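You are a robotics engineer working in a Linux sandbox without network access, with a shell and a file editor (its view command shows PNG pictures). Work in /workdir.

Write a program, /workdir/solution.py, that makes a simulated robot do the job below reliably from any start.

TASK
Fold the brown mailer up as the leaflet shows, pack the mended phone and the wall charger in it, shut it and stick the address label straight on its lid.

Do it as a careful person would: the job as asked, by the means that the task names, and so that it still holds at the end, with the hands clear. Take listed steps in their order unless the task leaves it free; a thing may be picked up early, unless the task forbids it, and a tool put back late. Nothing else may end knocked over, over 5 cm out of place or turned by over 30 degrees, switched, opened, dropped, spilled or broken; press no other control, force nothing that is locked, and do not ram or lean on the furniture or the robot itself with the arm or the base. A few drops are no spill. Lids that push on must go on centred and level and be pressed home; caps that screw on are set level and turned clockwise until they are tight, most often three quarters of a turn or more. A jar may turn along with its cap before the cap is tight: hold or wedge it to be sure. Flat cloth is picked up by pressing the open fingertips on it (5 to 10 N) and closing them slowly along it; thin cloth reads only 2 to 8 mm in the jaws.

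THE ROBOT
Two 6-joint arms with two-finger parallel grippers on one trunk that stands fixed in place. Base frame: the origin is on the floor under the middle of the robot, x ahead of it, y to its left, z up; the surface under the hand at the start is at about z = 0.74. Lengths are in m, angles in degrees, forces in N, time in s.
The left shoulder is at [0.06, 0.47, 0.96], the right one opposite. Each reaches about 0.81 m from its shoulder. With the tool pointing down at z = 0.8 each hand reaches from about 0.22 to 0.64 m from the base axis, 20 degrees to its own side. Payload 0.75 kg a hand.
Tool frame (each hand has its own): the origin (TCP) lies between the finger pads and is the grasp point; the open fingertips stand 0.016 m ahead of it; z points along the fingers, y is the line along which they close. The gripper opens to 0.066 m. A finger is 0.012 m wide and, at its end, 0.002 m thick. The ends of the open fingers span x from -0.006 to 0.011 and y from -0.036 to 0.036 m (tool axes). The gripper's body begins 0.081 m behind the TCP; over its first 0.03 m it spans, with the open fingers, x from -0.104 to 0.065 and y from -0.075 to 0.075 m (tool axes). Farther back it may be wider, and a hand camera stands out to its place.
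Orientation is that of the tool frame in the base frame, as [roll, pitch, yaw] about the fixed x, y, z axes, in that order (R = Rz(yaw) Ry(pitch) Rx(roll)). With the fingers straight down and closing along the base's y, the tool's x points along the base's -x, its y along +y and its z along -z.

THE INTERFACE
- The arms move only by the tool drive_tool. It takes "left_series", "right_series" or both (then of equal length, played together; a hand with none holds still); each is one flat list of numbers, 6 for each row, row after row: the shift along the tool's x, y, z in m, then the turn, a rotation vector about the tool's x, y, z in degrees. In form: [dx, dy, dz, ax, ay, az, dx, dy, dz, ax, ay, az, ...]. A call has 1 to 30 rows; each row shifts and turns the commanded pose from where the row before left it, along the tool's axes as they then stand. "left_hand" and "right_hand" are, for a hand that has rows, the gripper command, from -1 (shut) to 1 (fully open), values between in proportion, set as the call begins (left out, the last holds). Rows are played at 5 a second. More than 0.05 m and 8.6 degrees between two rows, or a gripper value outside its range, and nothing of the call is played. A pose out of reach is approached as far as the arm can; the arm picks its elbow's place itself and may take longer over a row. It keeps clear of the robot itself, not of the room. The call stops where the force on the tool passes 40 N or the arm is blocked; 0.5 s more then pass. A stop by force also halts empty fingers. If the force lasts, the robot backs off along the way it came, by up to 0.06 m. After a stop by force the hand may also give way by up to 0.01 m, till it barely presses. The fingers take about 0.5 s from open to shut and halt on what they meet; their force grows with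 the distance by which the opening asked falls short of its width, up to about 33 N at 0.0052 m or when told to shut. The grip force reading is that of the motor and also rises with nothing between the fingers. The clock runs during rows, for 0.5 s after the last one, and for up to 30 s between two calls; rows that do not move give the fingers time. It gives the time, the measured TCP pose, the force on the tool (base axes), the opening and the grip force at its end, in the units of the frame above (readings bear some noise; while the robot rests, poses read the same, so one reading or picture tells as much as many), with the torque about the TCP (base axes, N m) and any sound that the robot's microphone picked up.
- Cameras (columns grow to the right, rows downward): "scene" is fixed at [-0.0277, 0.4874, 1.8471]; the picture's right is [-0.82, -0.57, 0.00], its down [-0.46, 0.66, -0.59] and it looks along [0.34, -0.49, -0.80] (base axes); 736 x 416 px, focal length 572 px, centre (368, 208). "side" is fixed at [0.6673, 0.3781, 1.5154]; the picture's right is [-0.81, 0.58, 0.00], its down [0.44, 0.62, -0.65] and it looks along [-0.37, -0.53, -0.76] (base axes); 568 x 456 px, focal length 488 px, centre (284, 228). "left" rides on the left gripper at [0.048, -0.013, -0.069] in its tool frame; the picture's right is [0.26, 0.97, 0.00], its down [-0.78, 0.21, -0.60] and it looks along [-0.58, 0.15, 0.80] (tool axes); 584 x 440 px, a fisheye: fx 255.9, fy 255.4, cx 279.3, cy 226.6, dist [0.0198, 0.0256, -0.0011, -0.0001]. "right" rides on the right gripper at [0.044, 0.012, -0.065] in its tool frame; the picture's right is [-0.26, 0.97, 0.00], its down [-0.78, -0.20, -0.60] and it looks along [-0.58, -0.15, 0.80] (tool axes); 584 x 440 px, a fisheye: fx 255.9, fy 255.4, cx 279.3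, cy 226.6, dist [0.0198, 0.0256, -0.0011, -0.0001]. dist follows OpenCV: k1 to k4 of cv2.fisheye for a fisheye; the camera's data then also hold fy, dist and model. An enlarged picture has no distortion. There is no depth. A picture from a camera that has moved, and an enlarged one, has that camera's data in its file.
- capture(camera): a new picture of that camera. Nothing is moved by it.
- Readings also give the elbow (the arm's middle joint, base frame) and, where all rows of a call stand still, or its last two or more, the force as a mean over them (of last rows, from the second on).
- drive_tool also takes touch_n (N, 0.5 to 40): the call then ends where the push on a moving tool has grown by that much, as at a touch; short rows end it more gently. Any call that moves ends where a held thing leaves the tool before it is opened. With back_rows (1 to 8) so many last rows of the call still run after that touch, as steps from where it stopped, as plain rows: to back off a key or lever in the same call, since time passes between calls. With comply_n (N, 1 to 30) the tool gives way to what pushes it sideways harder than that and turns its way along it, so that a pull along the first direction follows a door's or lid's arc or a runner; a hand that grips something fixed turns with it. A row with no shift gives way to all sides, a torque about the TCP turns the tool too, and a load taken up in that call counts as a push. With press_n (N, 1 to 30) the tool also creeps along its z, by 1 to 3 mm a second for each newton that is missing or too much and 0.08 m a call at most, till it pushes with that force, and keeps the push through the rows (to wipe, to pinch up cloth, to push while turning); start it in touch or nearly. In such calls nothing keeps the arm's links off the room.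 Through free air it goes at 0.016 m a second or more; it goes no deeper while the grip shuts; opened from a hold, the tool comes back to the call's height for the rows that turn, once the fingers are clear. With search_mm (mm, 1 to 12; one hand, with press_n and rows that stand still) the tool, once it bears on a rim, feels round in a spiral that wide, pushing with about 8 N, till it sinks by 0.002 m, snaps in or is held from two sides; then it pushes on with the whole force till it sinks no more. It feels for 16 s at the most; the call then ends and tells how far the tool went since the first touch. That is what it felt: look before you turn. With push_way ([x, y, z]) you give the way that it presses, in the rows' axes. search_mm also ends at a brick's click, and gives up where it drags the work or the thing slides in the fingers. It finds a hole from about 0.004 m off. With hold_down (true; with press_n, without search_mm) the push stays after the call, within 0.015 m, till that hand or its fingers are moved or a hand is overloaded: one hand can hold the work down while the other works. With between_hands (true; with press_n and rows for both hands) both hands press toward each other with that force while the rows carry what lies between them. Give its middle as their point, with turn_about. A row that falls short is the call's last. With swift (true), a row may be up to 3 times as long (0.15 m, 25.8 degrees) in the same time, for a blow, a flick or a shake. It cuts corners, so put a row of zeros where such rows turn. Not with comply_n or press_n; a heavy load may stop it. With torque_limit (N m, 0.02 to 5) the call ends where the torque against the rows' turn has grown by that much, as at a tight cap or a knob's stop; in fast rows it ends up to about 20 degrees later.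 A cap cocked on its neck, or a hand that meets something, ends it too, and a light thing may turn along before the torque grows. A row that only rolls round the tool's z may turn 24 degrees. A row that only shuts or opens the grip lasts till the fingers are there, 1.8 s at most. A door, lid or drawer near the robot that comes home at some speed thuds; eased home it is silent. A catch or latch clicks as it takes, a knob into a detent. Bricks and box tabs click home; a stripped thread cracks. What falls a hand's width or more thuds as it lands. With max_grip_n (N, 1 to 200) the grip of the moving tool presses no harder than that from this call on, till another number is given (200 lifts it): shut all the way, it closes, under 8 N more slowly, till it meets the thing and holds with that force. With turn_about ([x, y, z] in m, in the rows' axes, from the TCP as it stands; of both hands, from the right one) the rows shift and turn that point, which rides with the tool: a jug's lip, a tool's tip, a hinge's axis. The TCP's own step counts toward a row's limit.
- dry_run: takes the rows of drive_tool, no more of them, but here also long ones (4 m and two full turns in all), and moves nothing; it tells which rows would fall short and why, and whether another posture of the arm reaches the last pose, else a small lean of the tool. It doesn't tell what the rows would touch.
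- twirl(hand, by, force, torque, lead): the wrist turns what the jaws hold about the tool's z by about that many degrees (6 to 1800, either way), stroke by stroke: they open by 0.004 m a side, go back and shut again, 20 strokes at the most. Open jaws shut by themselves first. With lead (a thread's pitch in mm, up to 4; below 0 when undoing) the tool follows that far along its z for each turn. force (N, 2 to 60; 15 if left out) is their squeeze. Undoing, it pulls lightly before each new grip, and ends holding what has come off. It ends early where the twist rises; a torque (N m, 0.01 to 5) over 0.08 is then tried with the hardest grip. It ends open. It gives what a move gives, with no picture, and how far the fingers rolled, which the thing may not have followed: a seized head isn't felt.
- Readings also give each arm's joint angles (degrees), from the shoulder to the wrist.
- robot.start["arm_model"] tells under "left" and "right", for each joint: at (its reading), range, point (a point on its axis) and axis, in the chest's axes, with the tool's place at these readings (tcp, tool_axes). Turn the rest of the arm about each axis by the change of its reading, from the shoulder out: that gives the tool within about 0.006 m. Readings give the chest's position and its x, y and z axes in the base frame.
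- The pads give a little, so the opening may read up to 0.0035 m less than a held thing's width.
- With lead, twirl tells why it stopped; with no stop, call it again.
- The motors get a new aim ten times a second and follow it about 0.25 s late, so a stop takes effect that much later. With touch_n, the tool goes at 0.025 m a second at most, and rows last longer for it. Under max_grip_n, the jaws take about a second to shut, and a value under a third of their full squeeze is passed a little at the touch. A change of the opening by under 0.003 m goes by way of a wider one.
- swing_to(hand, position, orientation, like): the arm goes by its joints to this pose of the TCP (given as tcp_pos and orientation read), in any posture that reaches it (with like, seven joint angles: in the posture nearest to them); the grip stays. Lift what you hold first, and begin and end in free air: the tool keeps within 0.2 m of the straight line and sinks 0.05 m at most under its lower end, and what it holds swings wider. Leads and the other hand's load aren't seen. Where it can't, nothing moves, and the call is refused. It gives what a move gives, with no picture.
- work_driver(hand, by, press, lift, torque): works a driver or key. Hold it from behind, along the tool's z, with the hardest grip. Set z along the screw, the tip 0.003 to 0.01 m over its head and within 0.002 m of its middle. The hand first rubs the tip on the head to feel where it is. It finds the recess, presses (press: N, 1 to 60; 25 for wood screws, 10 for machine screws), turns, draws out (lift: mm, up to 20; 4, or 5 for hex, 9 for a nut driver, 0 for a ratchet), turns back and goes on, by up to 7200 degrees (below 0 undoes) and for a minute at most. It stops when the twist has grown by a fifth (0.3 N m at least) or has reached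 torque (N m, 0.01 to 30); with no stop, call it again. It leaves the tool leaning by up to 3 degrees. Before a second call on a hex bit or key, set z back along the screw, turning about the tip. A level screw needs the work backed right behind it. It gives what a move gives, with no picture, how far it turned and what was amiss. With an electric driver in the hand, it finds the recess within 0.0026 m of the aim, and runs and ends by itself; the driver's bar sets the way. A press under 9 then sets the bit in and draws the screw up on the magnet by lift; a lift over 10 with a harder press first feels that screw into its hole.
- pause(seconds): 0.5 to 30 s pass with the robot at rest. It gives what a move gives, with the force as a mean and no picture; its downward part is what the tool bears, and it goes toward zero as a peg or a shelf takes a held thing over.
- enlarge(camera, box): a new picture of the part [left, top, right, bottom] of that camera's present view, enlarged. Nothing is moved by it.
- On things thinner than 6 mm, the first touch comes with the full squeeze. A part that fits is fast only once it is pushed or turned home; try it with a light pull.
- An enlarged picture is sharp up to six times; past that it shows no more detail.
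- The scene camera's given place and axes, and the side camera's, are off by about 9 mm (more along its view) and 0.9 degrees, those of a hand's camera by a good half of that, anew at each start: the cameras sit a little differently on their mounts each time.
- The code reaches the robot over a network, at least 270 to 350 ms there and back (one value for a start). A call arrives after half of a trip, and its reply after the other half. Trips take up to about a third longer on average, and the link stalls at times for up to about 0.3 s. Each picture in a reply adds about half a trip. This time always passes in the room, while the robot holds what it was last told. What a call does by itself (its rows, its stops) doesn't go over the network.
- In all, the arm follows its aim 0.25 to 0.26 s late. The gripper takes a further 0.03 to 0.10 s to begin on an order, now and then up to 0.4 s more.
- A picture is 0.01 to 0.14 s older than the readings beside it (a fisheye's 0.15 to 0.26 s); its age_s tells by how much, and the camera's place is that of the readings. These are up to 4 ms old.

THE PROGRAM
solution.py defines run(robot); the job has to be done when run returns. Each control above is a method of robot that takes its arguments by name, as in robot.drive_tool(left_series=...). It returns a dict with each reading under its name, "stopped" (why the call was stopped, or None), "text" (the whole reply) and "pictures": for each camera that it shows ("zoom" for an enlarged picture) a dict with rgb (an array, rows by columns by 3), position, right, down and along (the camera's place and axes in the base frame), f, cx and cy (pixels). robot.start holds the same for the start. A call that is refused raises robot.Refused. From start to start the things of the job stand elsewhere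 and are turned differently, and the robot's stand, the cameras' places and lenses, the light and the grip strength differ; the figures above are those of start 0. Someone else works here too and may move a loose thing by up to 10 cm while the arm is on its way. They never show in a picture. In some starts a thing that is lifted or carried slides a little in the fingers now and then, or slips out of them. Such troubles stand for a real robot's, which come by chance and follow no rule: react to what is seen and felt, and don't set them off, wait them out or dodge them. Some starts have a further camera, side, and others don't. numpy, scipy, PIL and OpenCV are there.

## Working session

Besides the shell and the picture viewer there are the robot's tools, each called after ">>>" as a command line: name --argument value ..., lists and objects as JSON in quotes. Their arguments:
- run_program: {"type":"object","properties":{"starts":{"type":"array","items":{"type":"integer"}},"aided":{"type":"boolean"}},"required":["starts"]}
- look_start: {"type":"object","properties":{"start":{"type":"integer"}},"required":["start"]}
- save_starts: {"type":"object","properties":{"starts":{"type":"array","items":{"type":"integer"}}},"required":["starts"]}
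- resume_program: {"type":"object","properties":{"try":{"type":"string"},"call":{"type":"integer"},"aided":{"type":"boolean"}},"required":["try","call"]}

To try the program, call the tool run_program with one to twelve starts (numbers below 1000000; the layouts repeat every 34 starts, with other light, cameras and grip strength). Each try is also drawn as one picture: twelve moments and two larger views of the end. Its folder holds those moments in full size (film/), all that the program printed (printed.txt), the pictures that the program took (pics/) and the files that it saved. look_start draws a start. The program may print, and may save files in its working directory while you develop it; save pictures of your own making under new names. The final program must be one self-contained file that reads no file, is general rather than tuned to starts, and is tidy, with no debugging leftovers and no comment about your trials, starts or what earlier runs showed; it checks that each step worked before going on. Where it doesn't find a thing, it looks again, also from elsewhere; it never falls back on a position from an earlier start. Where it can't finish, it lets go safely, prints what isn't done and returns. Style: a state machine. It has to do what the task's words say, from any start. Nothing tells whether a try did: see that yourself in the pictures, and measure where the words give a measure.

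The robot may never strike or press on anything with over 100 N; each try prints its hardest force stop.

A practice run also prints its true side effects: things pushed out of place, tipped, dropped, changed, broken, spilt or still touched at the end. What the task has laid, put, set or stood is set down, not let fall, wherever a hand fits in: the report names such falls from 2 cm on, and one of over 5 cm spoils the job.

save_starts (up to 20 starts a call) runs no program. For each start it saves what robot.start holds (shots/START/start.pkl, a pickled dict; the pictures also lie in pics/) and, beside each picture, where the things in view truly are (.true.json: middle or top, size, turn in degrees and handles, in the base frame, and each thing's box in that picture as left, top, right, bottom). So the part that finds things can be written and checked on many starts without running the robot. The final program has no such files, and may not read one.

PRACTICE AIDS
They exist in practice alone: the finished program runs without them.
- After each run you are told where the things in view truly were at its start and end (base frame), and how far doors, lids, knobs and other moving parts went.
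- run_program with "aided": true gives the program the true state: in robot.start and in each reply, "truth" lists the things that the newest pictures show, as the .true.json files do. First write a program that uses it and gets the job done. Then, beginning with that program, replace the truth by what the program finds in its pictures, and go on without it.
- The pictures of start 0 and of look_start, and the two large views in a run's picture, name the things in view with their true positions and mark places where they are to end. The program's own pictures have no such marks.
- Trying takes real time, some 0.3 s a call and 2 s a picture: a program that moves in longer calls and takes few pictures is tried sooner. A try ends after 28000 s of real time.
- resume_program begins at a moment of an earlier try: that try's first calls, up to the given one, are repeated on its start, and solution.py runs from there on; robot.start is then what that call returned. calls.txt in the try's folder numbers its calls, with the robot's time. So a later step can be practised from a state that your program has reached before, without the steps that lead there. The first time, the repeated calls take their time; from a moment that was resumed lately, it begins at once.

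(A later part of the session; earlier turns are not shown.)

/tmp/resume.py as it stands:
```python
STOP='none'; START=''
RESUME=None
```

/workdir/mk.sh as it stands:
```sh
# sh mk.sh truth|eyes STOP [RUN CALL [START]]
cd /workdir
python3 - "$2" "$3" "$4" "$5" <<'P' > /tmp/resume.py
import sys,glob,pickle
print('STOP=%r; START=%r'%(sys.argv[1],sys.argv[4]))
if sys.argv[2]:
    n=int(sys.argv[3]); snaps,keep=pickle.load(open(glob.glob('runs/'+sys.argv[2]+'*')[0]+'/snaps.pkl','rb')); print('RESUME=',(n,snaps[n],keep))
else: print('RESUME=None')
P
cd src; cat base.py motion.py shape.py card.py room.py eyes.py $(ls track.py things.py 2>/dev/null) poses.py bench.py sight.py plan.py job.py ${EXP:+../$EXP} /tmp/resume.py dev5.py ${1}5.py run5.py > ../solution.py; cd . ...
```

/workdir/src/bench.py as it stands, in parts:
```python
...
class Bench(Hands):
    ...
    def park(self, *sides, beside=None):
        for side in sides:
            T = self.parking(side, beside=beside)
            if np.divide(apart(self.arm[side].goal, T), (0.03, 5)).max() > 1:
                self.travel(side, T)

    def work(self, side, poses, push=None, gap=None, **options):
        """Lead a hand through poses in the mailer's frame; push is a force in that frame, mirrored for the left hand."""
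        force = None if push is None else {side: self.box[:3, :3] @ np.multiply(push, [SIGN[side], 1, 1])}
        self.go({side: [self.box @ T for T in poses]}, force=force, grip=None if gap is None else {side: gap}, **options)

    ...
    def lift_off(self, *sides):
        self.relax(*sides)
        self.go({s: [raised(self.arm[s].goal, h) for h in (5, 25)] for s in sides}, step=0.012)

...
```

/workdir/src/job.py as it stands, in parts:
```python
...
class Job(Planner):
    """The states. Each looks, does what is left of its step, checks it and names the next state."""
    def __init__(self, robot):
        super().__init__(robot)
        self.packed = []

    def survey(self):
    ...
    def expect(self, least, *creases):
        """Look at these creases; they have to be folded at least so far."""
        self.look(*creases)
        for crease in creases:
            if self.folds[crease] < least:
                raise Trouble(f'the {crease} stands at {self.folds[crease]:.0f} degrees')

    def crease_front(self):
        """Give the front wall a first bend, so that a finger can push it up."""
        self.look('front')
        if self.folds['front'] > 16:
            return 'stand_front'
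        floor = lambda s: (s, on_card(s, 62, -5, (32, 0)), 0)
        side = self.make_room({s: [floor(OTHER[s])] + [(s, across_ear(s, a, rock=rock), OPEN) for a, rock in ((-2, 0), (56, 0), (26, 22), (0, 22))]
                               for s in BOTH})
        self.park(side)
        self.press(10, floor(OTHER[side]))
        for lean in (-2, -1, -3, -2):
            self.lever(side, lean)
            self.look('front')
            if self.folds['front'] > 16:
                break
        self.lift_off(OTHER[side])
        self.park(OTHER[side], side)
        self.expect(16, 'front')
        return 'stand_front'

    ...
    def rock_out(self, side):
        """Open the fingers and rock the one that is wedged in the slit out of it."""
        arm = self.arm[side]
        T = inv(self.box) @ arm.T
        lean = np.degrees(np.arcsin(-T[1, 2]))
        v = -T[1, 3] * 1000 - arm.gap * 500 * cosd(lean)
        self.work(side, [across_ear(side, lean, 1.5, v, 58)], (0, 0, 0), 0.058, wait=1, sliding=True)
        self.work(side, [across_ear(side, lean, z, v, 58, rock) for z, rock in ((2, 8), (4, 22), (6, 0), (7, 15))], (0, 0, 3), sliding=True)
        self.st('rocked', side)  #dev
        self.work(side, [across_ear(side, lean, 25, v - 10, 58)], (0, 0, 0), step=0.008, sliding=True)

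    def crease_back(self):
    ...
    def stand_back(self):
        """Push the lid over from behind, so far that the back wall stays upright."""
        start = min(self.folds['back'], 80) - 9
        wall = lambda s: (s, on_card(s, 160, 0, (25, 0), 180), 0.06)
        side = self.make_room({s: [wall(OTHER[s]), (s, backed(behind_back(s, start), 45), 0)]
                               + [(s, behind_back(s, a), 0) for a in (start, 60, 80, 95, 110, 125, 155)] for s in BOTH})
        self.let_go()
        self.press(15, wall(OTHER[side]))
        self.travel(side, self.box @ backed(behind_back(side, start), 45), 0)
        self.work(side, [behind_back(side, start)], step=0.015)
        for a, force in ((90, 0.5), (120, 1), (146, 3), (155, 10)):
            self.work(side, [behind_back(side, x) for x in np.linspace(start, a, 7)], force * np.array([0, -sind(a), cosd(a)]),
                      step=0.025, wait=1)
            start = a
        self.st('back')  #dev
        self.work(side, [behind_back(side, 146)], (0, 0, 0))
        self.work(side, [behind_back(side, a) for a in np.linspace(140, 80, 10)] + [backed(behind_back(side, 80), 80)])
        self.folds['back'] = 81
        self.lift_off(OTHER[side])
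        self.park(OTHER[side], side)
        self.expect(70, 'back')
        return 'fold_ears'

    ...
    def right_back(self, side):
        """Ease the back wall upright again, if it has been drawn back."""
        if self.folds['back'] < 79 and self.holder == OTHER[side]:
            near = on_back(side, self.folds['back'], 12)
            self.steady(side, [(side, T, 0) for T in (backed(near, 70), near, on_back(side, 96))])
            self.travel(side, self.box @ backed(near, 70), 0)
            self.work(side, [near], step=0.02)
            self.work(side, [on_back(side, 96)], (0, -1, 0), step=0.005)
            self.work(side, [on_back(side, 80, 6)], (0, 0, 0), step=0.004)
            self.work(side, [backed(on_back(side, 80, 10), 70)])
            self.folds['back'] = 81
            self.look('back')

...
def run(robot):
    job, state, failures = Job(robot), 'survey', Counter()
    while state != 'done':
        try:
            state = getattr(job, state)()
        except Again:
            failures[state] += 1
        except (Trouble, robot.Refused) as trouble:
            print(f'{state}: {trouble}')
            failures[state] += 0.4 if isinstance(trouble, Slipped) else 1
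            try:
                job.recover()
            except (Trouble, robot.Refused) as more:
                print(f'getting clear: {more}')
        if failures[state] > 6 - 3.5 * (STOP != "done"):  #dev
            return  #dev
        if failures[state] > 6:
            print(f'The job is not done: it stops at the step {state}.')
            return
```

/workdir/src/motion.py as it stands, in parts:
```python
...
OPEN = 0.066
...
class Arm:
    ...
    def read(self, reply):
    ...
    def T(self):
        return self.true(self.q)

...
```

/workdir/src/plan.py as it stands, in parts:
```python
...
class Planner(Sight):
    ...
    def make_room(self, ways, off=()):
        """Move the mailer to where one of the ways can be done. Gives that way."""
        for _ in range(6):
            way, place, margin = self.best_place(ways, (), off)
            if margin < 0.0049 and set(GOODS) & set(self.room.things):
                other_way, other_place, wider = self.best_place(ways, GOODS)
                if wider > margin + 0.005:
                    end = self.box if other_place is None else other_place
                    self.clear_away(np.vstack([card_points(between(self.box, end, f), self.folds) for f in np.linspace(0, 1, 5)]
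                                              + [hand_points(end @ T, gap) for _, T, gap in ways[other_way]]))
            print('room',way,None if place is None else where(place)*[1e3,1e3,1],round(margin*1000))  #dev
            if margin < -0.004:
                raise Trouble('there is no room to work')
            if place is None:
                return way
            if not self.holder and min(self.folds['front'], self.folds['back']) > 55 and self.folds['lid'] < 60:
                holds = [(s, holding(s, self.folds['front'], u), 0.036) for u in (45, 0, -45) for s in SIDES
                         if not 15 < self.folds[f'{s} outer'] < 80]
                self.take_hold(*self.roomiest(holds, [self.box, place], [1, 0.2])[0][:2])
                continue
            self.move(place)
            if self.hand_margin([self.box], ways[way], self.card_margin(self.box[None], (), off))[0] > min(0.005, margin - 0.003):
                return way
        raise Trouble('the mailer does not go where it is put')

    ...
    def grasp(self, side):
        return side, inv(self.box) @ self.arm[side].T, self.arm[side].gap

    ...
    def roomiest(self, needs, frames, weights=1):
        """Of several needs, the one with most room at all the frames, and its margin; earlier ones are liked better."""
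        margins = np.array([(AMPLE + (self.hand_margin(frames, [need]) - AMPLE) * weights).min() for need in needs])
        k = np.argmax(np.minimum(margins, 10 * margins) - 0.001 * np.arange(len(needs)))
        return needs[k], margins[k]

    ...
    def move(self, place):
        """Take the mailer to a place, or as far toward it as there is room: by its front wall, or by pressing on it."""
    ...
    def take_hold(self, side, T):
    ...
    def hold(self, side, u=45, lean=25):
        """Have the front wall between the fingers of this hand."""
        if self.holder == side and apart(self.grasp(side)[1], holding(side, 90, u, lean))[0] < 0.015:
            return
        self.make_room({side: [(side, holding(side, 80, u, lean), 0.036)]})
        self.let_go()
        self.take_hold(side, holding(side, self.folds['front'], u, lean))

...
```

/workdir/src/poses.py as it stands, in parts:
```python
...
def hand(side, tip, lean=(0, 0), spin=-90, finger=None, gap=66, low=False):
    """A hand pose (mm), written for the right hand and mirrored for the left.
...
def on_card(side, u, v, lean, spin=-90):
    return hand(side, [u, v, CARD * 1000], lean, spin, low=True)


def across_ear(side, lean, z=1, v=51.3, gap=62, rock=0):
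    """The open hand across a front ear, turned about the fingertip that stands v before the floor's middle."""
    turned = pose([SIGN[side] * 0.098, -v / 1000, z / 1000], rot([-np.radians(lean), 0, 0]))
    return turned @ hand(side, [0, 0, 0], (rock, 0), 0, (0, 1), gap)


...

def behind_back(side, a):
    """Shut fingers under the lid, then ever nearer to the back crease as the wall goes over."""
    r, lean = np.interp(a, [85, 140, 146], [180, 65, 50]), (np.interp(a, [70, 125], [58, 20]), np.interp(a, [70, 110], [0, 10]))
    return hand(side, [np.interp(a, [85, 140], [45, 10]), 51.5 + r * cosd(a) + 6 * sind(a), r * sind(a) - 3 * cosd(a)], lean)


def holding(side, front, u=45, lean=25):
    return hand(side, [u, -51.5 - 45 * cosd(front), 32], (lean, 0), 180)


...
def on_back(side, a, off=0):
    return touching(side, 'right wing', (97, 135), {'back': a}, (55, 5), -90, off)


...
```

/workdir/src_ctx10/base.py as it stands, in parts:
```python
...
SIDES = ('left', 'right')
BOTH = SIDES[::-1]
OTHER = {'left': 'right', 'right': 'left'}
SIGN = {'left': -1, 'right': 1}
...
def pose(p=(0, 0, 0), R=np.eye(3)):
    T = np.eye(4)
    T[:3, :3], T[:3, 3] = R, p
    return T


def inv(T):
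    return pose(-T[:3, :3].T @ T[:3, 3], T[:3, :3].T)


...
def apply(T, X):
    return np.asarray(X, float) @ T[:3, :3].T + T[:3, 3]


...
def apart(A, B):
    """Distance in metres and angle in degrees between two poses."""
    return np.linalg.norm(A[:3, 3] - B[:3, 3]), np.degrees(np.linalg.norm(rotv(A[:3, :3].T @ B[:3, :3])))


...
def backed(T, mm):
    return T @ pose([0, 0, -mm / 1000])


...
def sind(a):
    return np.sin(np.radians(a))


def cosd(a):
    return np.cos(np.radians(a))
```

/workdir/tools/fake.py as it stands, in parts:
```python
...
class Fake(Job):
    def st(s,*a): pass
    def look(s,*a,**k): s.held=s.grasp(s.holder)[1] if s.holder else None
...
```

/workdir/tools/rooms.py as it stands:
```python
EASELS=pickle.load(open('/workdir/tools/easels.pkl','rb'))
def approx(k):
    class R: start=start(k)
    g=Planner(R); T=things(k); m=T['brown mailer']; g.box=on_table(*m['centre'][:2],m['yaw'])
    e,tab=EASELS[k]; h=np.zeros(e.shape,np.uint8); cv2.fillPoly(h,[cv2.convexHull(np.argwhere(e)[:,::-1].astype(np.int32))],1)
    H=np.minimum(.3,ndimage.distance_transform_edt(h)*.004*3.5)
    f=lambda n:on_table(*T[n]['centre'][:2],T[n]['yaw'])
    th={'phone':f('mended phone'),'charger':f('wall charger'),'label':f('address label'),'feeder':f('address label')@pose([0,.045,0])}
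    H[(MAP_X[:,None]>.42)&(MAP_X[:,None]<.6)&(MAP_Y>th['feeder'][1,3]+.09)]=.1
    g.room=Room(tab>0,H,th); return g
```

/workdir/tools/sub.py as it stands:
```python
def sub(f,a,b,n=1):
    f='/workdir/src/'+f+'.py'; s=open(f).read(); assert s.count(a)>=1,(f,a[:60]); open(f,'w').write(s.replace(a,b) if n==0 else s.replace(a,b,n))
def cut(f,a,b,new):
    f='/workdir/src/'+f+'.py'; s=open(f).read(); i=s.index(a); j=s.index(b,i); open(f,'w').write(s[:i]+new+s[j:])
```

```bash
cd /workdir; cp -r src src_ctx11; cat > /tmp/e.py <<'P'
exec(open('/workdir/tools/sub.py').read())
# back wall: stepwise over-fold
sub('job',"""        for a, force in ((90, 0.5), (120, 1), (146, 3), (155, 10)):
            self.work(side, [behind_back(side, x) for x in np.linspace(start, a, 7)], force * np.array([0, -sind(a), cosd(a)]),
                      step=0.025, wait=1)
            start = a
        self.st('back')  #dev
""","""        push = lambda a, force: force * np.array([0, -sind(a), cosd(a)])
        for a, force in ((90, 0.5), (120, 1), (142, 2)):
            self.work(side, [behind_back(side, x) for x in np.linspace(start, a, 7)], push(a, force), step=0.025, wait=1)
            start = a
        inward = 0
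        for force in (3, 5, 7, 9, 11, 13, 15, 17, 18, 18):
            v, z = apply(inv(self.box), self.arm[side].T[:3, 3])[1:] - [0.0515, 0]
            a, inward = np.degrees(np.arctan2(z, v)) + 10, np.clip(inward + 600 * (np.hypot(v, z) - 0.051) * (force > 3), 0, 12)
            if a > 160.5:
                break
            self.work(side, [behind_back(side, a, inward)], push(a, force), step=0.008, wait=4, sliding=True)
            if force>8: self.st(f'F{force} a{a:.0f} in{inward:.0f}', side)  #dev
""")
sub('job',"""        self.folds['back'] = 81
        self.lift_off(OTHER[side])
        self.park(OTHER[side], side)
        self.expect(70, 'back')
""","""        self.folds['back'] = 90
        self.lift_off(OTHER[side])
        self.park(OTHER[side], side)
        self.look('front', 'left back ear', 'right back ear')
        self.expect(85 - 4 * self.failures['stand_back'], 'back')
""")
sub('poses','''def behind_back(side, a):
    """Shut fingers under the lid, then ever nearer to the back crease as the wall goes over."""
    r, lean = np.interp(a, [85, 140, 146], [180, 65, 50]), (np.interp(a, [70, 125], [58, 20]), np.interp(a, [70, 110], [0, 10]))
''','''def behind_back(side, a, inward=0):
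    """Shut fingers under the lid, then ever nearer to the back crease as the wall goes over."""
    r = np.interp(a, [85, 135, 142], [180, 70, 50]) - inward
    lean = np.interp(a, [70, 125], [58, 20]), np.interp(a, [70, 110], [0, 10])
''')
sub('job',"        self.packed = []\n","        self.packed, self.failures = [], Counter()\n")
sub('job',"    job, state, failures = Job(robot), 'survey', Counter()\n","    job, state = Job(robot), 'survey'\n    failures = job.failures\n")
# right_back
sub('job',"if self.folds['back'] < 79 and self.holder == OTHER[side]:","if self.folds['back'] < 85 and self.holder == OTHER[side]:")
sub('job',"""            self.folds['back'] = 81
            self.look('back')""","""            self.folds['back'] = 88
            self.look('back')""")
sub('job',"[on_back(side, 96)], (0, -1, 0), step=0.005)","[on_back(side, 99)], (0, -1, 0), step=0.005)")
sub('job',"[on_back(side, 80, 6)], (0, 0, 0)","[on_back(side, 86, 6)], (0, 0, 0)")
sub('job',"[backed(on_back(side, 80, 10), 70)])","[backed(on_back(side, 86, 12), 70)])")
# slit: slide out along it
sub('job',"""        self.work(side, [across_ear(side, lean, z, v, 58, rock) for z, rock in ((2, 8), (4, 22), (6, 0), (7, 15))], (0, 0, 3), sliding=True)
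        self.st('rocked', side)  #dev
        self.work(side, [across_ear(side, lean, 25, v - 10, 58)], (0, 0, 0), step=0.008, sliding=True)
""","""        self.work(side, [across_ear(side, lean, z, v, 58, rock) for z, rock in ((2, 8), (4, 22), (6, 0))], (0, 0, 2), sliding=True)
        self.work(side, [across_ear(side, lean, z, v, 58, rock, u) for z, rock, u in ((7, 15, 108), (8, 0, 125), (9, 10, 142))],
                  (2, 0, 1), step=0.008, sliding=True)
        self.st('rocked', side)  #dev
        self.work(side, [across_ear(side, lean, 35, v, 58, 10, 146)], (0, 0, 0), step=0.01, sliding=True)
""")
sub('job','"""Open the fingers and rock the one that is wedged in the slit out of it."""','"""Open the fingers, rock the one that is wedged in the slit loose and draw it out at the slit\'s end."""')
sub('poses','def across_ear(side, lean, z=1, v=51.3, gap=62, rock=0):','def across_ear(side, lean, z=1, v=51.3, gap=62, rock=0, u=98):')
sub('poses','turned = pose([SIGN[side] * 0.098, -v / 1000, z / 1000], rot','turned = pose(np.array([SIGN[side] * u, -v, z]) / 1000, rot')
sub('job',"""[(s, across_ear(s, a, rock=rock), OPEN) for a, rock in ((-2, 0), (56, 0), (26, 22), (0, 22))]
                               for s in BOTH})""","""[(s, across_ear(s, a, rock=rock, u=u), OPEN) for a, rock, u in turns] for s in BOTH})""")
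sub('job',"""        floor = lambda s: (s, on_card(s, 62, -5, (32, 0)), 0)
""","""        floor = lambda s: (s, on_card(s, 62, -5, (32, 0)), 0)
        turns = ((-2, 0, 98), (56, 0, 98), (26, 22, 98), (0, 22, 98), (0, 10, 146))
""")
sub('job',"""        self.lift_off(OTHER[side])
        self.park(OTHER[side], side)
        self.expect(16, 'front')""","""        self.park(side)
        self.lift_off(OTHER[side])
        self.park(OTHER[side])
        self.expect(16, 'front')""")
# holds
sub('poses',"""def holding(side, front, u=45, lean=25):
    return hand(side, [u, -51.5 - 45 * cosd(front), 32], (lean, 0), 180)""","""def holding(side, front, u=45, lean=25, tilt=0):
    return hand(side, [u, -51.5 - 45 * cosd(front) + tilt / 4, 32], (lean, tilt), 180)""")
cut('plan',"            if not self.holder and min(self.folds['front']","            self.move(place)","""            if not self.holder and min(self.folds['front'], self.folds['back']) > 55 and self.folds['lid'] < 60:
                holds = [(s, holding(s, self.folds['front'], u, 25, tilt), 0.036) for tilt in (0, 14) for u in (45, 0, -45) for s in SIDES
                         if not 15 < self.folds[f'{s} outer'] < 80]
                (side, T, _), room = self.roomiest(holds, [self.box, place], [1, 0.2])
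                if room > 0 or max(self.folds[f'{s} outer'] for s in SIDES) > 15:
                    self.take_hold(side, T)
                    continue
""")
sub('plan',"if self.holder == side and apart(self.grasp(side)[1], holding(side, 90, u, lean))[0] < 0.015:","if self.holder == side and np.divide(apart(self.grasp(side)[1], holding(side, 90, u, lean)), (0.015, 8)).max() < 1:")
P
python3 /tmp/e.py; sh mk.sh truth none; export OMP_NUM_THREADS=1; (END=stick_label HM=.003 timeout 200 python3 tools/fake.py 12 2>&1 | tail -30)
```

```text
12 698s cpu41 ['right-85/16'] {}
```

>>> run_program --starts '[0,3,12,20,9,25]' --aided true

```text
start 0: the program ran to its end; ended at 1360 s after 994 calls; force stops 0; side effects: none; picture: runs/083_start0/film.png
truly, at the start (base frame, m): brown mailer middle [0.319, -0.069, 0.741], turned -73.0 degrees; mended phone middle [0.405, -0.342, 0.748], turned 44.0 degrees; brown mailer inside top [0.322, -0.068, 0.743], turned -73.0 degrees; wall charger middle [0.541, -0.329, 0.749], turned -3.0 degrees; address label middle [0.442, 0.202, 0.815], turned -89.0 degrees; brown mailer left back ear middle [0.362, 0.057, 0.741], turned to 0.0 degrees (shut 90.0, open 0.0); brown mailer left outer wall middle [0.283, 0.043, 0.741], turned to -0.0 degrees (shut 90.0, open 0.0); brown mailer left wall top middle [0.273, 0.075, 0.741], turned to -0.0 degrees (shut 90.0, open 0.0); brown mailer left inner wall middle [0.264, 0.105, 0.741], turned to -0.0 degrees (shut 90.0, open 0.0); brown mailer left lid wing middle [0.442, 0.073, 0.741], turned to 0.0 degrees (shut 90.0, open 0.0); brown mailer back wall middle [0.396, -0.045, 0.741], turned to -0.0 degrees (shut 90.0, open 0.0); brown mailer left front ear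 middle [0.21, 0.009, 0.741], turned to -0.0 degrees (shut 90.0, open 0.0); brown mailer lid middle [0.472, -0.021, 0.741], turned to -0.0 degrees (shut 90.0, open 0.0); label feeder middle [0.488, 0.203, 0.777], turned -89.0 degrees; brown mailer front wall middle [0.242, -0.093, 0.741], turned to 0.0 degrees (shut 90.0, open 0.0); brown mailer tuck flap middle [0.544, 0.002, 0.741], turned to -0.0 degrees (shut 90.0, open 0.0)
truly, at the end (base frame, m): brown mailer middle [0.382, -0.042, 0.741], turned -90.0 degrees; mended phone middle [0.381, -0.044, 0.751], turned -90.0 degrees; brown mailer inside top [0.386, -0.041, 0.743], turned -90.0 degrees; wall charger middle [0.382, -0.039, 0.768], turned 90.0 degrees; address label middle [0.381, -0.055, 0.8], turned -89.0 degrees; brown mailer right wall top middle [0.382, -0.127, 0.801], turned to 88.4 degrees (shut 90.0, open 0.0); brown mailer left wall top middle [0.382, 0.044, 0.801], turned to 90.4 degrees (shut 90.0, open 0.0); brown mailer right front ear middle [0.353, -0.127, 0.77], turned to 89.4 degrees (shut 90.0, open 0.0); brown mailer left front ear middle [0.352, 0.043, 0.77], turned to 89.4 degrees (shut 90.0, open 0.0); brown mailer right outer wall middle [0.382, -0.13, 0.771], turned to 89.5 degrees (shut 90.0, open 0.0); brown mailer left outer wall middle [0.382, 0.047, 0.771], turned to 89.5 degrees (shut 90.0, open 0.0); brown mailer right inner wall middle [0.382, -0.123, 0.772], turned to 90.9 degrees (shut 90.0, open 0.0); brown mailer right lid wing middle [0.384, -0.118, 0.777], turned to 91.8 degrees (shut 90.0, open 0.0); black plug middle [0.261, 0.322, 0.746], turned 180.0 degrees; brown mailer left inner wall middle [0.382, 0.04, 0.772], turned to 88.9 degrees (shut 90.0, open 0.0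); brown mailer left lid wing middle [0.383, 0.035, 0.777], turned to 90.7 degrees (shut 90.0, open 0.0)
truly, parts that move: brown mailer left back ear turns from 90 (shut) to 0 (open) degrees: 0 at the start, -56.8 to 165.8 on the way, 89.4 at the end; brown mailer left outer wall turns from 90 (shut) to 0 (open) degrees: -0 at the start, -0.7 to 90.5 on the way, 89.5 at the end; brown mailer left wall top turns from 90 (shut) to 0 (open) degrees: -0 at the start, -1 to 99.7 on the way, 90.4 at the end; brown mailer left inner wall turns from 90 (shut) to 0 (open) degrees: -0 at the start, -0 to 107.6 on the way, 88.9 at the end; brown mailer left lid wing turns from 90 (shut) to 0 (open) degrees: 0 at the start, -1.5 to 172 on the way, 90.7 at the end; brown mailer back wall turns from 90 (shut) to 0 (open) degrees: -0 at the start, -0 to 156.9 on the way, 90.7 at the end; brown mailer left front ear turns from 90 (shut) to 0 (open) degrees: -0 at the start, -36.9 to 150.8 on the way, 89.4 at the end; brown mailer lid turns from 90 (shut) to 0 (open) degrees: -0 at the start, -51.2 to 92 on the way, 91.9 at the end

start 3: the program ran to its end; ended at 1584 s after 1113 calls; force stops 0; side effects: none; picture: runs/083_start3/film.png
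truly, at the start (base frame, m): brown mailer middle [0.228, 0.034, 0.741], turned -93.0 degrees; mended phone middle [0.292, -0.219, 0.748], turned -177.0 degrees; brown mailer inside top [0.232, 0.034, 0.743], turned -93.0 degrees; wall charger middle [0.46, -0.187, 0.749], turned -36.0 degrees; address label middle [0.344, 0.391, 0.815], turned -109.0 degrees; brown mailer left back ear middle [0.313, 0.138, 0.741], turned to 0.0 degrees (shut 90.0, open 0.0); brown mailer left lid wing middle [0.394, 0.125, 0.741], turned to 0.0 degrees (shut 90.0, open 0.0); brown mailer back wall middle [0.309, 0.03, 0.741], turned to -0.0 degrees (shut 90.0, open 0.0); brown mailer left outer wall middle [0.234, 0.152, 0.741], turned to -0.0 degrees (shut 90.0, open 0.0); brown mailer left wall top middle [0.236, 0.185, 0.741], turned to -0.0 degrees (shut 90.0, open 0.0); brown mailer right back ear middle [0.303, -0.077, 0.741], turned to 0.0 degrees (shut 90.0, open 0.0); brown mailer lid middle [0.389, 0.027, 0.741], turned to -0.0 degrees (shut 90.0, open 0.0); brown mailer right lid wing middle [0.384, -0.072, 0.741], turned to 0.0 degrees (shut 90.0, open 0.0); brown mailer left inner wall middle [0.237, 0.217, 0.741], turned to -0.0 degrees (shut 90.0, open 0.0); brown mailer right outer wall middle [0.223, -0.084, 0.741], turned to -0.0 degrees (shut 90.0, open 0.0); brown mailer right wall top middle [0.221, -0.116, 0.741], turned to -0.0 degrees (shut 90.0, open 0.0)
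truly, at the end (base frame, m): brown mailer middle [0.375, -0.059, 0.741], turned -90.0 degrees; mended phone middle [0.375, -0.068, 0.751], turned -90.0 degrees; brown mailer inside top [0.379, -0.059, 0.743], turned -90.0 degrees; wall charger middle [0.382, -0.07, 0.768], turned -91.0 degrees; address label middle [0.34, 0.39, 0.815], turned -109.0 degrees; brown mailer left lid wing middle [0.401, 0.017, 0.85], turned to 91.9 degrees (shut 90.0, open 0.0); brown mailer right lid wing middle [0.402, -0.135, 0.85], turned to 93.2 degrees (shut 90.0, open 0.0); brown mailer left wall top middle [0.374, 0.026, 0.801], turned to 89.0 degrees (shut 90.0, open 0.0); brown mailer right wall top middle [0.375, -0.145, 0.801], turned to 90.4 degrees (shut 90.0, open 0.0); brown mailer left outer wall middle [0.374, 0.029, 0.771], turned to 89.5 degrees (shut 90.0, open 0.0); brown mailer right outer wall middle [0.375, -0.148, 0.771], turned to 89.5 degrees (shut 90.0, open 0.0); brown mailer left inner wall middle [0.374, 0.022, 0.772], turned to 90.3 degrees (shut 90.0, open 0.0); brown mailer right inner wall middle [0.375, -0.141, 0.772], turned to 88.9 degrees (shut 90.0, open 0.0); brown mailer left back ear middle [0.402, 0.026, 0.769], turned to 89.5 degrees (shut 90.0, open 0.0); brown mailer right back ear middle [0.404, -0.144, 0.769], turned to 89.5 degrees (shut 90.0, open 0.0); brown mailer tuck flap middle [0.395, -0.059, 0.907], turned to 71.9 degrees (shut 90.0, open 0.0)
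truly, parts that move: brown mailer left back ear turns from 90 (shut) to 0 (open) degrees: 0 at the start, -74.9 to 172 on the way, 89.5 at the end; brown mailer left lid wing turns from 90 (shut) to 0 (open) degrees: 0 at the start, 0 to 172 on the way, 91.9 at the end; brown mailer back wall turns from 90 (shut) to 0 (open) degrees: -0 at the start, -0.1 to 162 on the way, 91.3 at the end; brown mailer left outer wall turns from 90 (shut) to 0 (open) degrees: -0 at the start, -0.7 to 90.5 on the way, 89.5 at the end; brown mailer left wall top turns from 90 (shut) to 0 (open) degrees: -0 at the start, -1.1 to 99.7 on the way, 89 at the end; brown mailer right back ear turns from 90 (shut) to 0 (open) degrees: 0 at the start, -74.9 to 165.1 on the way, 89.5 at the end; brown mailer lid turns from 90 (shut) to 0 (open) degrees: -0 at the start, -49.8 to 38.3 on the way, 1.5 at the end; brown mailer right lid wing turns from 90 (shut) to 0 (open) degrees: 0 at the start, 0 to 172 on the way, 93.2 at the end

start 12: the program ran to its end; ended at 1239 s after 897 calls; force stops 0; side effects: none; picture: runs/083_start12/film.png
truly, at the start (base frame, m): brown mailer middle [0.332, -0.066, 0.741], turned -85.0 degrees; mended phone middle [0.288, -0.341, 0.748], turned -37.0 degrees; brown mailer inside top [0.336, -0.066, 0.743], turned -85.0 degrees; wall charger middle [0.555, -0.262, 0.749], turned -54.0 degrees; address label middle [0.515, 0.187, 0.815], turned -56.0 degrees; brown mailer left outer wall middle [0.321, 0.051, 0.741], turned to -0.0 degrees (shut 90.0, open 0.0); brown mailer left wall top middle [0.318, 0.084, 0.741], turned to -0.0 degrees (shut 90.0, open 0.0); brown mailer left back ear middle [0.401, 0.048, 0.741],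 turned to 0.0 degrees (shut 90.0, open 0.0); brown mailer left inner wall middle [0.315, 0.116, 0.741], turned to -0.0 degrees (shut 90.0, open 0.0); brown mailer left front ear middle [0.243, 0.034, 0.741], turned to -0.0 degrees (shut 90.0, open 0.0); brown mailer left lid wing middle [0.483, 0.046, 0.741], turned to 0.0 degrees (shut 90.0, open 0.0); brown mailer back wall middle [0.412, -0.059, 0.741], turned to -0.0 degrees (shut 90.0, open 0.0); brown mailer front wall middle [0.251, -0.073, 0.741], turned to 0.0 degrees (shut 90.0, open 0.0); brown mailer right inner wall middle [0.348, -0.248, 0.741], turned to -0.0 degrees (shut 90.0, open 0.0); brown mailer right wall top middle [0.345, -0.217, 0.741], turned to -0.0 degrees (shut 90.0, open 0.0); brown mailer right outer wall middle [0.342, -0.184, 0.741], turned to -0.0 degrees (shut 90.0, open 0.0)
truly, at the end (base frame, m): brown mailer middle [0.388, -0.041, 0.741], turned -90.0 degrees; mended phone middle [0.39, -0.04, 0.751], turned -92.0 degrees; brown mailer inside top [0.392, -0.041, 0.743], turned -90.0 degrees; wall charger middle [0.389, -0.045, 0.768], turned 90.0 degrees; address label middle [0.389, -0.058, 0.8], turned -90.0 degrees; brown mailer right wall top middle [0.388, -0.126, 0.801], turned to 88.5 degrees (shut 90.0, open 0.0); brown mailer left wall top middle [0.388, 0.044, 0.801], turned to 89.5 degrees (shut 90.0, open 0.0); brown mailer right front ear middle [0.358, -0.126, 0.77], turned to 89.4 degrees (shut 90.0, open 0.0); brown mailer left front ear middle [0.359, 0.044, 0.77], turned to 89.4 degrees (shut 90.0, open 0.0); brown mailer right outer wall middle [0.388, -0.129, 0.771], turned to 89.5 degrees (shut 90.0, open 0.0); brown mailer left outer wall middle [0.388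, 0.048, 0.771], turned to 89.5 degrees (shut 90.0, open 0.0); brown mailer right inner wall middle [0.388, -0.122, 0.772], turned to 90.8 degrees (shut 90.0, open 0.0); black plug middle [0.261, 0.322, 0.746], turned 180.0 degrees; brown mailer left inner wall middle [0.388, 0.041, 0.772], turned to 89.8 degrees (shut 90.0, open 0.0); brown mailer right lid wing middle [0.39, -0.117, 0.777], turned to 92.4 degrees (shut 90.0, open 0.0); brown mailer left lid wing middle [0.39, 0.036, 0.777], turned to 90.0 degrees (shut 90.0, open 0.0)
truly, parts that move: brown mailer left outer wall turns from 90 (shut) to 0 (open) degrees: -0 at the start, -0.6 to 90.5 on the way, 89.5 at the end; brown mailer left wall top turns from 90 (shut) to 0 (open) degrees: -0 at the start, -1 to 98.8 on the way, 89.5 at the end; brown mailer left back ear turns from 90 (shut) to 0 (open) degrees: 0 at the start, -65 to 167.3 on the way, 89.4 at the end; brown mailer left inner wall turns from 90 (shut) to 0 (open) degrees: -0 at the start, -0 to 109.2 on the way, 89.8 at the end; brown mailer left front ear turns from 90 (shut) to 0 (open) degrees: -0 at the start, -36.3 to 151.5 on the way, 89.4 at the end; brown mailer left lid wing turns from 90 (shut) to 0 (open) degrees: 0 at the start, -3.5 to 171.2 on the way, 90 at the end; brown mailer back wall turns from 90 (shut) to 0 (open) degrees: -0 at the start, -0 to 159.2 on the way, 90.2 at the end; brown mailer front wall turns from 90 (shut) to 0 (open) degrees: 0 at the start, 0 to 149.5 on the way, 89.1 at the end

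start 20: the program ran to its end; ended at 1261 s after 856 calls; force stops 0; side effects: none; picture: runs/083_start20/film.png
truly, at the start (base frame, m): brown mailer middle [0.328, -0.099, 0.741], turned -87.0 degrees; mended phone middle [0.372, -0.411, 0.748], turned -74.0 degrees; brown mailer inside top [0.332, -0.098, 0.743], turned -87.0 degrees; wall charger middle [0.603, -0.334, 0.749], turned -174.0 degrees; address label middle [0.509, 0.166, 0.815], turned -91.0 degrees; brown mailer right inner wall middle [0.337, -0.281, 0.741], turned to -0.0 degrees (shut 90.0, open 0.0); brown mailer right wall top middle [0.335, -0.249, 0.741], turned to -0.0 degrees (shut 90.0, open 0.0); brown mailer right outer wall middle [0.334, -0.216, 0.741], turned to -0.0 degrees (shut 90.0, open 0.0); brown mailer right back ear middle [0.413, -0.202, 0.741], turned to 0.0 degrees (shut 90.0, open 0.0); brown mailer right front ear middle [0.254, -0.209, 0.741], turned to -0.0 degrees (shut 90.0, open 0.0); brown mailer left outer wall middle [0.323, 0.019, 0.741], turned to -0.0 degrees (shut 90.0, open 0.0); brown mailer right lid wing middle [0.493, -0.19, 0.741], turned to 0.0 degrees (shut 90.0, open 0.0); brown mailer left wall top middle [0.322, 0.052, 0.741], turned to -0.0 degrees (shut 90.0, open 0.0); brown mailer left front ear middle [0.244, 0.005, 0.741], turned to -0.0 degrees (shut 90.0, open 0.0); brown mailer left inner wall middle [0.32, 0.084, 0.741], turned to -0.0 degrees (shut 90.0, open 0.0); brown mailer left back ear middle [0.403, 0.012, 0.741], turned to 0.0 degrees (shut 90.0, open 0.0)
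truly, at the end (base frame, m): brown mailer middle [0.389, -0.064, 0.741], turned -94.0 degrees; brown mailer inside top [0.393, -0.064, 0.743], turned -94.0 degrees; wall charger middle [0.393, -0.058, 0.768], turned -93.0 degrees; address label middle [0.389, -0.079, 0.8], turned -93.0 degrees; brown mailer right wall top middle [0.384, -0.149, 0.801], turned to 88.2 degrees (shut 90.0, open 0.0); black plug middle [0.311, 0.272, 0.746], turned 180.0 degrees; brown mailer left wall top middle [0.395, 0.021, 0.801], turned to 90.1 degrees (shut 90.0, open 0.0); brown mailer right front ear middle [0.354, -0.147, 0.77], turned to 89.4 degrees (shut 90.0, open 0.0); brown mailer left front ear middle [0.366, 0.023, 0.77], turned to 89.4 degrees (shut 90.0, open 0.0); brown mailer right outer wall middle [0.384, -0.152, 0.771], turned to 89.5 degrees (shut 90.0, open 0.0); brown mailer right inner wall middle [0.384, -0.145, 0.772], turned to 91.0 degrees (shut 90.0, open 0.0); brown mailer right lid wing middle [0.385, -0.14, 0.777], turned to 92.1 degrees (shut 90.0, open 0.0); brown mailer left outer wall middle [0.395, 0.025, 0.771], turned to 89.5 degrees (shut 90.0, open 0.0); brown mailer left inner wall middle [0.395, 0.018, 0.772], turned to 89.2 degrees (shut 90.0, open 0.0); brown mailer left lid wing middle [0.395, 0.013, 0.777], turned to 90.7 degrees (shut 90.0, open 0.0); white plug middle [0.366, 0.307, 0.744], turned 180.0 degrees
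truly, parts that move: brown mailer right inner wall turns from 90 (shut) to 0 (open) degrees: -0 at the start, -0 to 108.7 on the way, 91 at the end; brown mailer right wall top turns from 90 (shut) to 0 (open) degrees: -0 at the start, -0 to 99.4 on the way, 88.2 at the end; brown mailer right outer wall turns from 90 (shut) to 0 (open) degrees: -0 at the start, -1.6 to 90.4 on the way, 89.5 at the end; brown mailer right back ear turns from 90 (shut) to 0 (open) degrees: 0 at the start, -54.2 to 167.3 on the way, 89.5 at the end; brown mailer right front ear turns from 90 (shut) to 0 (open) degrees: -0 at the start, -41.8 to 148.9 on the way, 89.4 at the end; brown mailer left outer wall turns from 90 (shut) to 0 (open) degrees: -0 at the start, -0.9 to 90.5 on the way, 89.5 at the end; brown mailer right lid wing turns from 90 (shut) to 0 (open) degrees: 0 at the start, 0 to 172 on the way, 92.1 at the end; brown mailer left wall top turns from 90 (shut) to 0 (open) degrees: -0 at the start, -0.8 to 99.7 on the way, 90.1 at the end

start 9: the program ran to its end; ended at 615 s after 433 calls; force stops 3, the hardest at 40 N; side effects: none; picture: runs/083_start9/film.png
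truly, at the start (base frame, m): brown mailer middle [0.317, -0.05, 0.741], turned -101.0 degrees; mended phone middle [0.291, -0.351, 0.748], turned 130.0 degrees; brown mailer inside top [0.321, -0.051, 0.743], turned -101.0 degrees; wall charger middle [0.452, -0.292, 0.749], turned 128.0 degrees; address label middle [0.407, 0.222, 0.815], turned -101.0 degrees; brown mailer left front ear middle [0.26, 0.071, 0.741], turned to -0.0 degrees (shut 90.0, open 0.0); brown mailer left outer wall middle [0.34, 0.066, 0.741], turned to -0.0 degrees (shut 90.0, open 0.0); brown mailer front wall middle [0.238, -0.035, 0.741], turned to 0.0 degrees (shut 90.0, open 0.0); brown mailer left wall top middle [0.347, 0.098, 0.741], turned to -0.0 degrees (shut 90.0, open 0.0); brown mailer left inner wall middle [0.353, 0.129, 0.741], turned to -0.0 degrees (shut 90.0, open 0.0); brown mailer right inner wall middle [0.282, -0.23, 0.741], turned to -0.0 degrees (shut 90.0, open 0.0); brown mailer left back ear middle [0.416, 0.04, 0.741], turned to 0.0 degrees (shut 90.0, open 0.0); brown mailer back wall middle [0.397, -0.066, 0.741], turned to -0.0 degrees (shut 90.0, open 0.0); brown mailer right back ear middle [0.374, -0.171, 0.741], turned to 0.0 degrees (shut 90.0, open 0.0); brown mailer right lid wing middle [0.456, -0.178, 0.741], turned to 0.0 degrees (shut 90.0, open 0.0); brown mailer right wall top middle [0.288, -0.198, 0.741], turned to -0.0 degrees (shut 90.0, open 0.0)
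truly, at the end (base frame, m): brown mailer middle [0.375, -0.143, 0.742], turned -31.0 degrees; mended phone middle [0.201, -0.346, 0.748], turned 132.0 degrees; brown mailer inside top [0.377, -0.14, 0.743], turned -31.0 degrees; wall charger middle [0.543, -0.362, 0.749], turned -120.0 degrees; address label middle [0.407, 0.222, 0.815], turned -101.0 degrees; brown mailer left lid wing middle [0.372, 0.045, 0.742], turned to 1.4 degrees (shut 90.0, open 0.0); brown mailer left back ear middle [0.323, -0.02, 0.742], turned to 1.1 degrees (shut 90.0, open 0.0); label feeder middle [0.452, 0.213, 0.777], turned -101.0 degrees; brown mailer right front ear middle [0.437, -0.249, 0.769], turned to -9.3 degrees (shut 90.0, open 0.0); brown mailer front wall middle [0.346, -0.192, 0.77], turned to 80.3 degrees (shut 90.0, open 0.0); brown mailer left inner wall middle [0.218, -0.05, 0.743], turned to 1.1 degrees (shut 90.0, open 0.0); brown mailer left wall top middle [0.245, -0.067, 0.742], turned to 1.0 degrees (shut 90.0, open 0.0); brown mailer lid middle [0.457, -0.005, 0.742], turned to 0.4 degrees (shut 90.0, open 0.0); brown mailer tuck flap middle [0.495, 0.06, 0.742], turned to 0.1 degrees (shut 90.0, open 0.0); brown mailer left outer wall middle [0.274, -0.083, 0.742], turned to 0.4 degrees (shut 90.0, open 0.0); brown mailer back wall middle [0.416, -0.073, 0.742], turned to -0.1 degrees (shut 90.0, open 0.0)
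truly, parts that move: brown mailer left front ear turns from 90 (shut) to 0 (open) degrees: -0 at the start, -24 to 0.3 on the way, -9.3 at the end; brown mailer left outer wall turns from 90 (shut) to 0 (open) degrees: -0 at the start, -0.2 to 3.8 on the way, 0.4 at the end; brown mailer front wall turns from 90 (shut) to 0 (open) degrees: 0 at the start, 0 to 145.8 on the way, 80.3 at the end; brown mailer left wall top turns from 90 (shut) to 0 (open) degrees: -0 at the start, -0 to 3.7 on the way, 1 at the end; brown mailer left inner wall turns from 90 (shut) to 0 (open) degrees: -0 at the start, -0 to 1.1 on the way, 1.1 at the end; brown mailer right inner wall turns from 90 (shut) to 0 (open) degrees: -0 at the start, -0.2 to 0.8 on the way, -0.1 at the end; brown mailer left back ear turns from 90 (shut) to 0 (open) degrees: 0 at the start, -0.1 to 11.9 on the way, 1.1 at the end; brown mailer back wall turns from 90 (shut) to 0 (open) degrees: -0 at the start, -0.3 to 11.3 on the way, -0.1 at the end

start 25: the program ran to its end; ended at 172 s after 120 calls; force stops 0; side effects: none; picture: runs/083_start25/film.png
truly, at the start (base frame, m): brown mailer middle [0.326, 0.076, 0.741], turned -74.0 degrees; mended phone middle [0.239, -0.21, 0.748], turned -55.0 degrees; brown mailer inside top [0.33, 0.077, 0.743], turned -74.0 degrees; wall charger middle [0.514, -0.084, 0.749], turned -16.0 degrees; address label middle [0.391, 0.346, 0.815], turned -95.0 degrees; brown mailer right wall top middle [0.368, -0.069, 0.741], turned to -0.0 degrees (shut 90.0, open 0.0); brown mailer right inner wall middle [0.377, -0.1, 0.741], turned to -0.0 degrees (shut 90.0, open 0.0); brown mailer right outer wall middle [0.359, -0.038, 0.741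], turned to -0.0 degrees (shut 90.0, open 0.0); brown mailer right front ear middle [0.28, -0.05, 0.741], turned to -0.0 degrees (shut 90.0, open 0.0); brown mailer right back ear middle [0.432, -0.005, 0.741], turned to 0.0 degrees (shut 90.0, open 0.0); label feeder middle [0.437, 0.342, 0.777], turned -95.0 degrees; brown mailer front wall middle [0.248, 0.053, 0.741], turned to 0.0 degrees (shut 90.0, open 0.0); brown mailer left back ear middle [0.372, 0.201, 0.742], turned to 0.0 degrees (shut 90.0, open 0.0); brown mailer left lid wing middle [0.452, 0.215, 0.742], turned to 0.0 degrees (shut 90.0, open 0.0); brown mailer left wall top middle [0.283, 0.22, 0.742], turned to -0.0 degrees (shut 90.0, open 0.0); brown mailer left inner wall middle [0.274, 0.251, 0.742], turned to -0.0 degrees (shut 90.0, open 0.0)
truly, at the end (base frame, m): brown mailer middle [0.326, 0.076, 0.741], turned -74.0 degrees; mended phone middle [0.239, -0.21, 0.748], turned -55.0 degrees; brown mailer inside top [0.33, 0.077, 0.743], turned -74.0 degrees; wall charger middle [0.321, -0.282, 0.749], turned -180.0 degrees; address label middle [0.391, 0.346, 0.815], turned -95.0 degrees; brown mailer left inner wall middle [0.274, 0.251, 0.742], turned to -0.0 degrees (shut 90.0, open 0.0); brown mailer right inner wall middle [0.377, -0.1, 0.741], turned to -0.0 degrees (shut 90.0, open 0.0); brown mailer left wall top middle [0.283, 0.22, 0.742], turned to -0.0 degrees (shut 90.0, open 0.0); label feeder middle [0.437, 0.342, 0.777], turned -95.0 degrees; brown mailer right wall top middle [0.368, -0.069, 0.741], turned to -0.0 degrees (shut 90.0, open 0.0); brown mailer right front ear middle [0.28, -0.05, 0.741], turned to -0.0 degrees (shut 90.0, open 0.0); brown mailer left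 outer wall middle [0.293, 0.189, 0.741], turned to -0.0 degrees (shut 90.0, open 0.0); brown mailer left back ear middle [0.372, 0.201, 0.742], turned to 0.0 degrees (shut 90.0, open 0.0); brown mailer right outer wall middle [0.359, -0.038, 0.741], turned to -0.0 degrees (shut 90.0, open 0.0); black plug middle [0.211, 0.422, 0.746], turned 180.0 degrees; white plug middle [0.266, 0.457, 0.744], turned 180.0 degrees
truly, parts that move: brown mailer right wall top turns from 90 (shut) to 0 (open) degrees: -0 at the start, -0 to -0 on the way, -0 at the end; brown mailer right inner wall turns from 90 (shut) to 0 (open) degrees: -0 at the start, -0 to -0 on the way, -0 at the end; brown mailer right outer wall turns from 90 (shut) to 0 (open) degrees: -0 at the start, -0 to -0 on the way, -0 at the end; brown mailer right front ear turns from 90 (shut) to 0 (open) degrees: -0 at the start, -0 to -0 on the way, -0 at the end; brown mailer right back ear turns from 90 (shut) to 0 (open) degrees: 0 at the start, 0 to 0 on the way, 0 at the end; brown mailer front wall turns from 90 (shut) to 0 (open) degrees: 0 at the start, 0 to 0 on the way, 0 at the end; brown mailer left back ear turns from 90 (shut) to 0 (open) degrees: 0 at the start, 0 to 0 on the way, 0 at the end; brown mailer left lid wing turns from 90 (shut) to 0 (open) degrees: 0 at the start, 0 to 0 on the way, 0 at the end
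```

```bash
cd /workdir; sed -n '/== .* pack/,$p' runs/083_start3/out.txt | cut -c1-170; echo; sed -n '/crease_back/,$p' runs/083_start9/out.txt | cut -c1-170; echo; cut -c1-170 runs/083_start25/out.txt; ls runs/083_start0/film
```

```text
== #844 t1218 pack
room 1 None 16
  #859 look box(-2,-0,-0) 
packed [ 0.5  0.3 11. ] 0 0
  #891 look front=86
room 0 [375.  -0. -90.] 16
  #909 look box(0,-0,0,t2) 
room 0 [375.  -0. -90.] 16
  #916 look box(2,-2,-1,t2) 
  #924 look box(1,-2,0) lid=-40
packed [ 2.3  5.8 28. ] 1 0
== #951 t1372 shut
room right [375. -60. -85.] 16
room right [375. -60. -85.] 16
  #973 look front=88
 #1001 astride r 24,0,88 e(5,23,20) g51.3/10 box(2,-5,-1) back=91 lid=30 tuck=126
  #1014 look box(14,-22,-12) lid=6 tuck=72
== #1014 t1465 stick_label
room (40, 180) [375. -80. -90.] 16
  #1027 look box(-75,-0,19) Rwing=96
  !! [('stick_label', 1936), ('make_room', 1287), ('move', 1368)] 
stick_label: the mailer has been moved
  #1033 look Rwing=94
== #1039 t1491 stick_label
room (40, 180) [387.5 -40.  -85. ] 16
  #1057 look Lwing=108 lid=2
room (40, 180) [375. -60. -90.] 16
  #1065 look box(-1,2,1) Lwing=111
route 21 -3
 #1077 pinched l -459,-49,84 e(0,2,9) g1.2/33 
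route 111 -12
  !! [('stick_label', 1940), ('travel', 1044)] 
stick_label: the left hand finds no clear way to [ 0.4 -0.1  0.9]
route 50 -6
  #1096 look Lwing=92
== #1096 t1570 stick_label
room (40, 180) None 16
route 111 -12
  !! [('stick_label', 1938), ('take_label', 1963), ('travel', 1044)] 
stick_label: the left hand finds no clear way to [0.3 0.4 0.8]
== #1113 t1579 end {'Lbear': 90, 'Lwing': 92, 'back': 91, 'Louter': 90, 'Ltop': 89, 'Rbear': 90, 'lid': 2, 'Rwing': 93, 'Linner': 90, 'Router': 90, 'Rtop': 90, 'Lfear': 8

== #307 t443 crease_back
room right None 16
room right None 16
  #318 look box(-0,-7,-0) front=89
room right None 16
  #322 STOP stopped in row 10 (right hand): the force on the tool passed its limit at 40 N (the readin
  !! [('crease_back', 1619), ('work', 1056), ('go', 321)] box(9,19,7,t24) Louter=4 front=79 Ltop=2 Lbear=12 back=9 Lwing=12 lid=10
crease_back: stopped in row 10 (right hand): the force on the tool passed its limit at 40 N (the readings are from after the stop); the commanded pose is now the measured
  #333 look box(11,23,6) Louter=0 Lbear=1 back=-0 Lwing=1 lid=-0
== #339 t485 crease_back
room right None 16
room right None 16
  #350 look box(-1,-7,-0) front=89
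room right None 16
  #354 STOP stopped in row 10 (right hand): the held thing left the tool; the commanded pose is now th
  !! [('crease_back', 1619), ('work', 1056), ('go', 321)] front=80 Ltop=-0
crease_back: stopped in row 10 (right hand): the held thing left the tool; the commanded pose is now the measured one
== #369 t526 crease_back
room right None 16
room right None 16
  #380 look box(-0,-7,-0) front=89
room right None 16
  #384 STOP stopped in row 10 (right hand): the force on the tool passed its limit at 40 N (the readin
  !! [('crease_back', 1619), ('work', 1056), ('go', 321)] box(8,16,5,t22) front=79 Ltop=3 Lbear=10 back=9 Lwing=10 lid=10
crease_back: stopped in row 10 (right hand): the force on the tool passed its limit at 40 N (the readings are from after the stop); the commanded pose is now the measured
  #395 look box(10,21,4) Ltop=1 Lbear=1 back=-0 Lwing=1 lid=0
== #401 t569 crease_back
room right None 16
room right None 16
  #412 look box(-1,-6,-0) front=89
room right None 16
  #416 STOP stopped in row 10 (right hand): the force on the tool passed its limit at 40 N (the readin
  !! [('crease_back', 1619), ('work', 1056), ('go', 321)] box(7,17,4,t22) Louter=2 front=78 Lbear=8 back=11 Lwing=9 lid=8
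crease_back: stopped in row 10 (right hand): the force on the tool passed its limit at 40 N (the readings are from after the stop); the commanded pose is now the measured
  #427 look box(8,22,4) Louter=0 front=80 Lbear=1 back=-0 Lwing=1 lid=0
== #433 t612 end {'Lfear': -9, 'Louter': 0, 'front': 80, 'Ltop': 1, 'Linner': 1, 'Rinner': 0, 'Lbear': 1, 'back': 0, 'Rbear': 0, 'Rwing': 0, 'Rtop': 0, 'Router': 0, 'Rfea

== #0 t0 survey
cal 11 ['scene', 'side'] [-1.6  0.1 -0.3]
== #60 t95 clear_table
aside charger [ 0.3 -0.3  0. ] 0.12655138819469086 0.007891015529632568
== #82 t149 clear_table
== #82 t149 crease_front
room right [312.5  -0.  -70. ] -4
  !! [('crease_front', 1557), ('make_room', 1277)] 
crease_front: there is no room to work
== #94 t152 crease_front
room right [312.5  -0.  -70. ] -4
  !! [('crease_front', 1557), ('make_room', 1277)] 
crease_front: there is no room to work
== #107 t160 crease_front
room right [312.5  -0.  -70. ] -4
  !! [('crease_front', 1557), ('make_room', 1277)] 
crease_front: there is no room to work
== #120 t168 end {'Rtop': 0, 'Rinner': 0, 'Router': 0, 'Rfear': 0, 'Rbear': 0, 'front': 0, 'Lbear': 0, 'Lwing': 0, 'Ltop': 0, 'Linner': 0, 'Louter': 0, 'Lfear': 0, 'back'
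00_0s.png
01_33s.png
02_90s.png
03_146s.png
04_210s.png
05_331s.png
06_459s.png
07_705s.png
08_827s.png
09_966s.png
10_1199s.png
11_1360s.png
```

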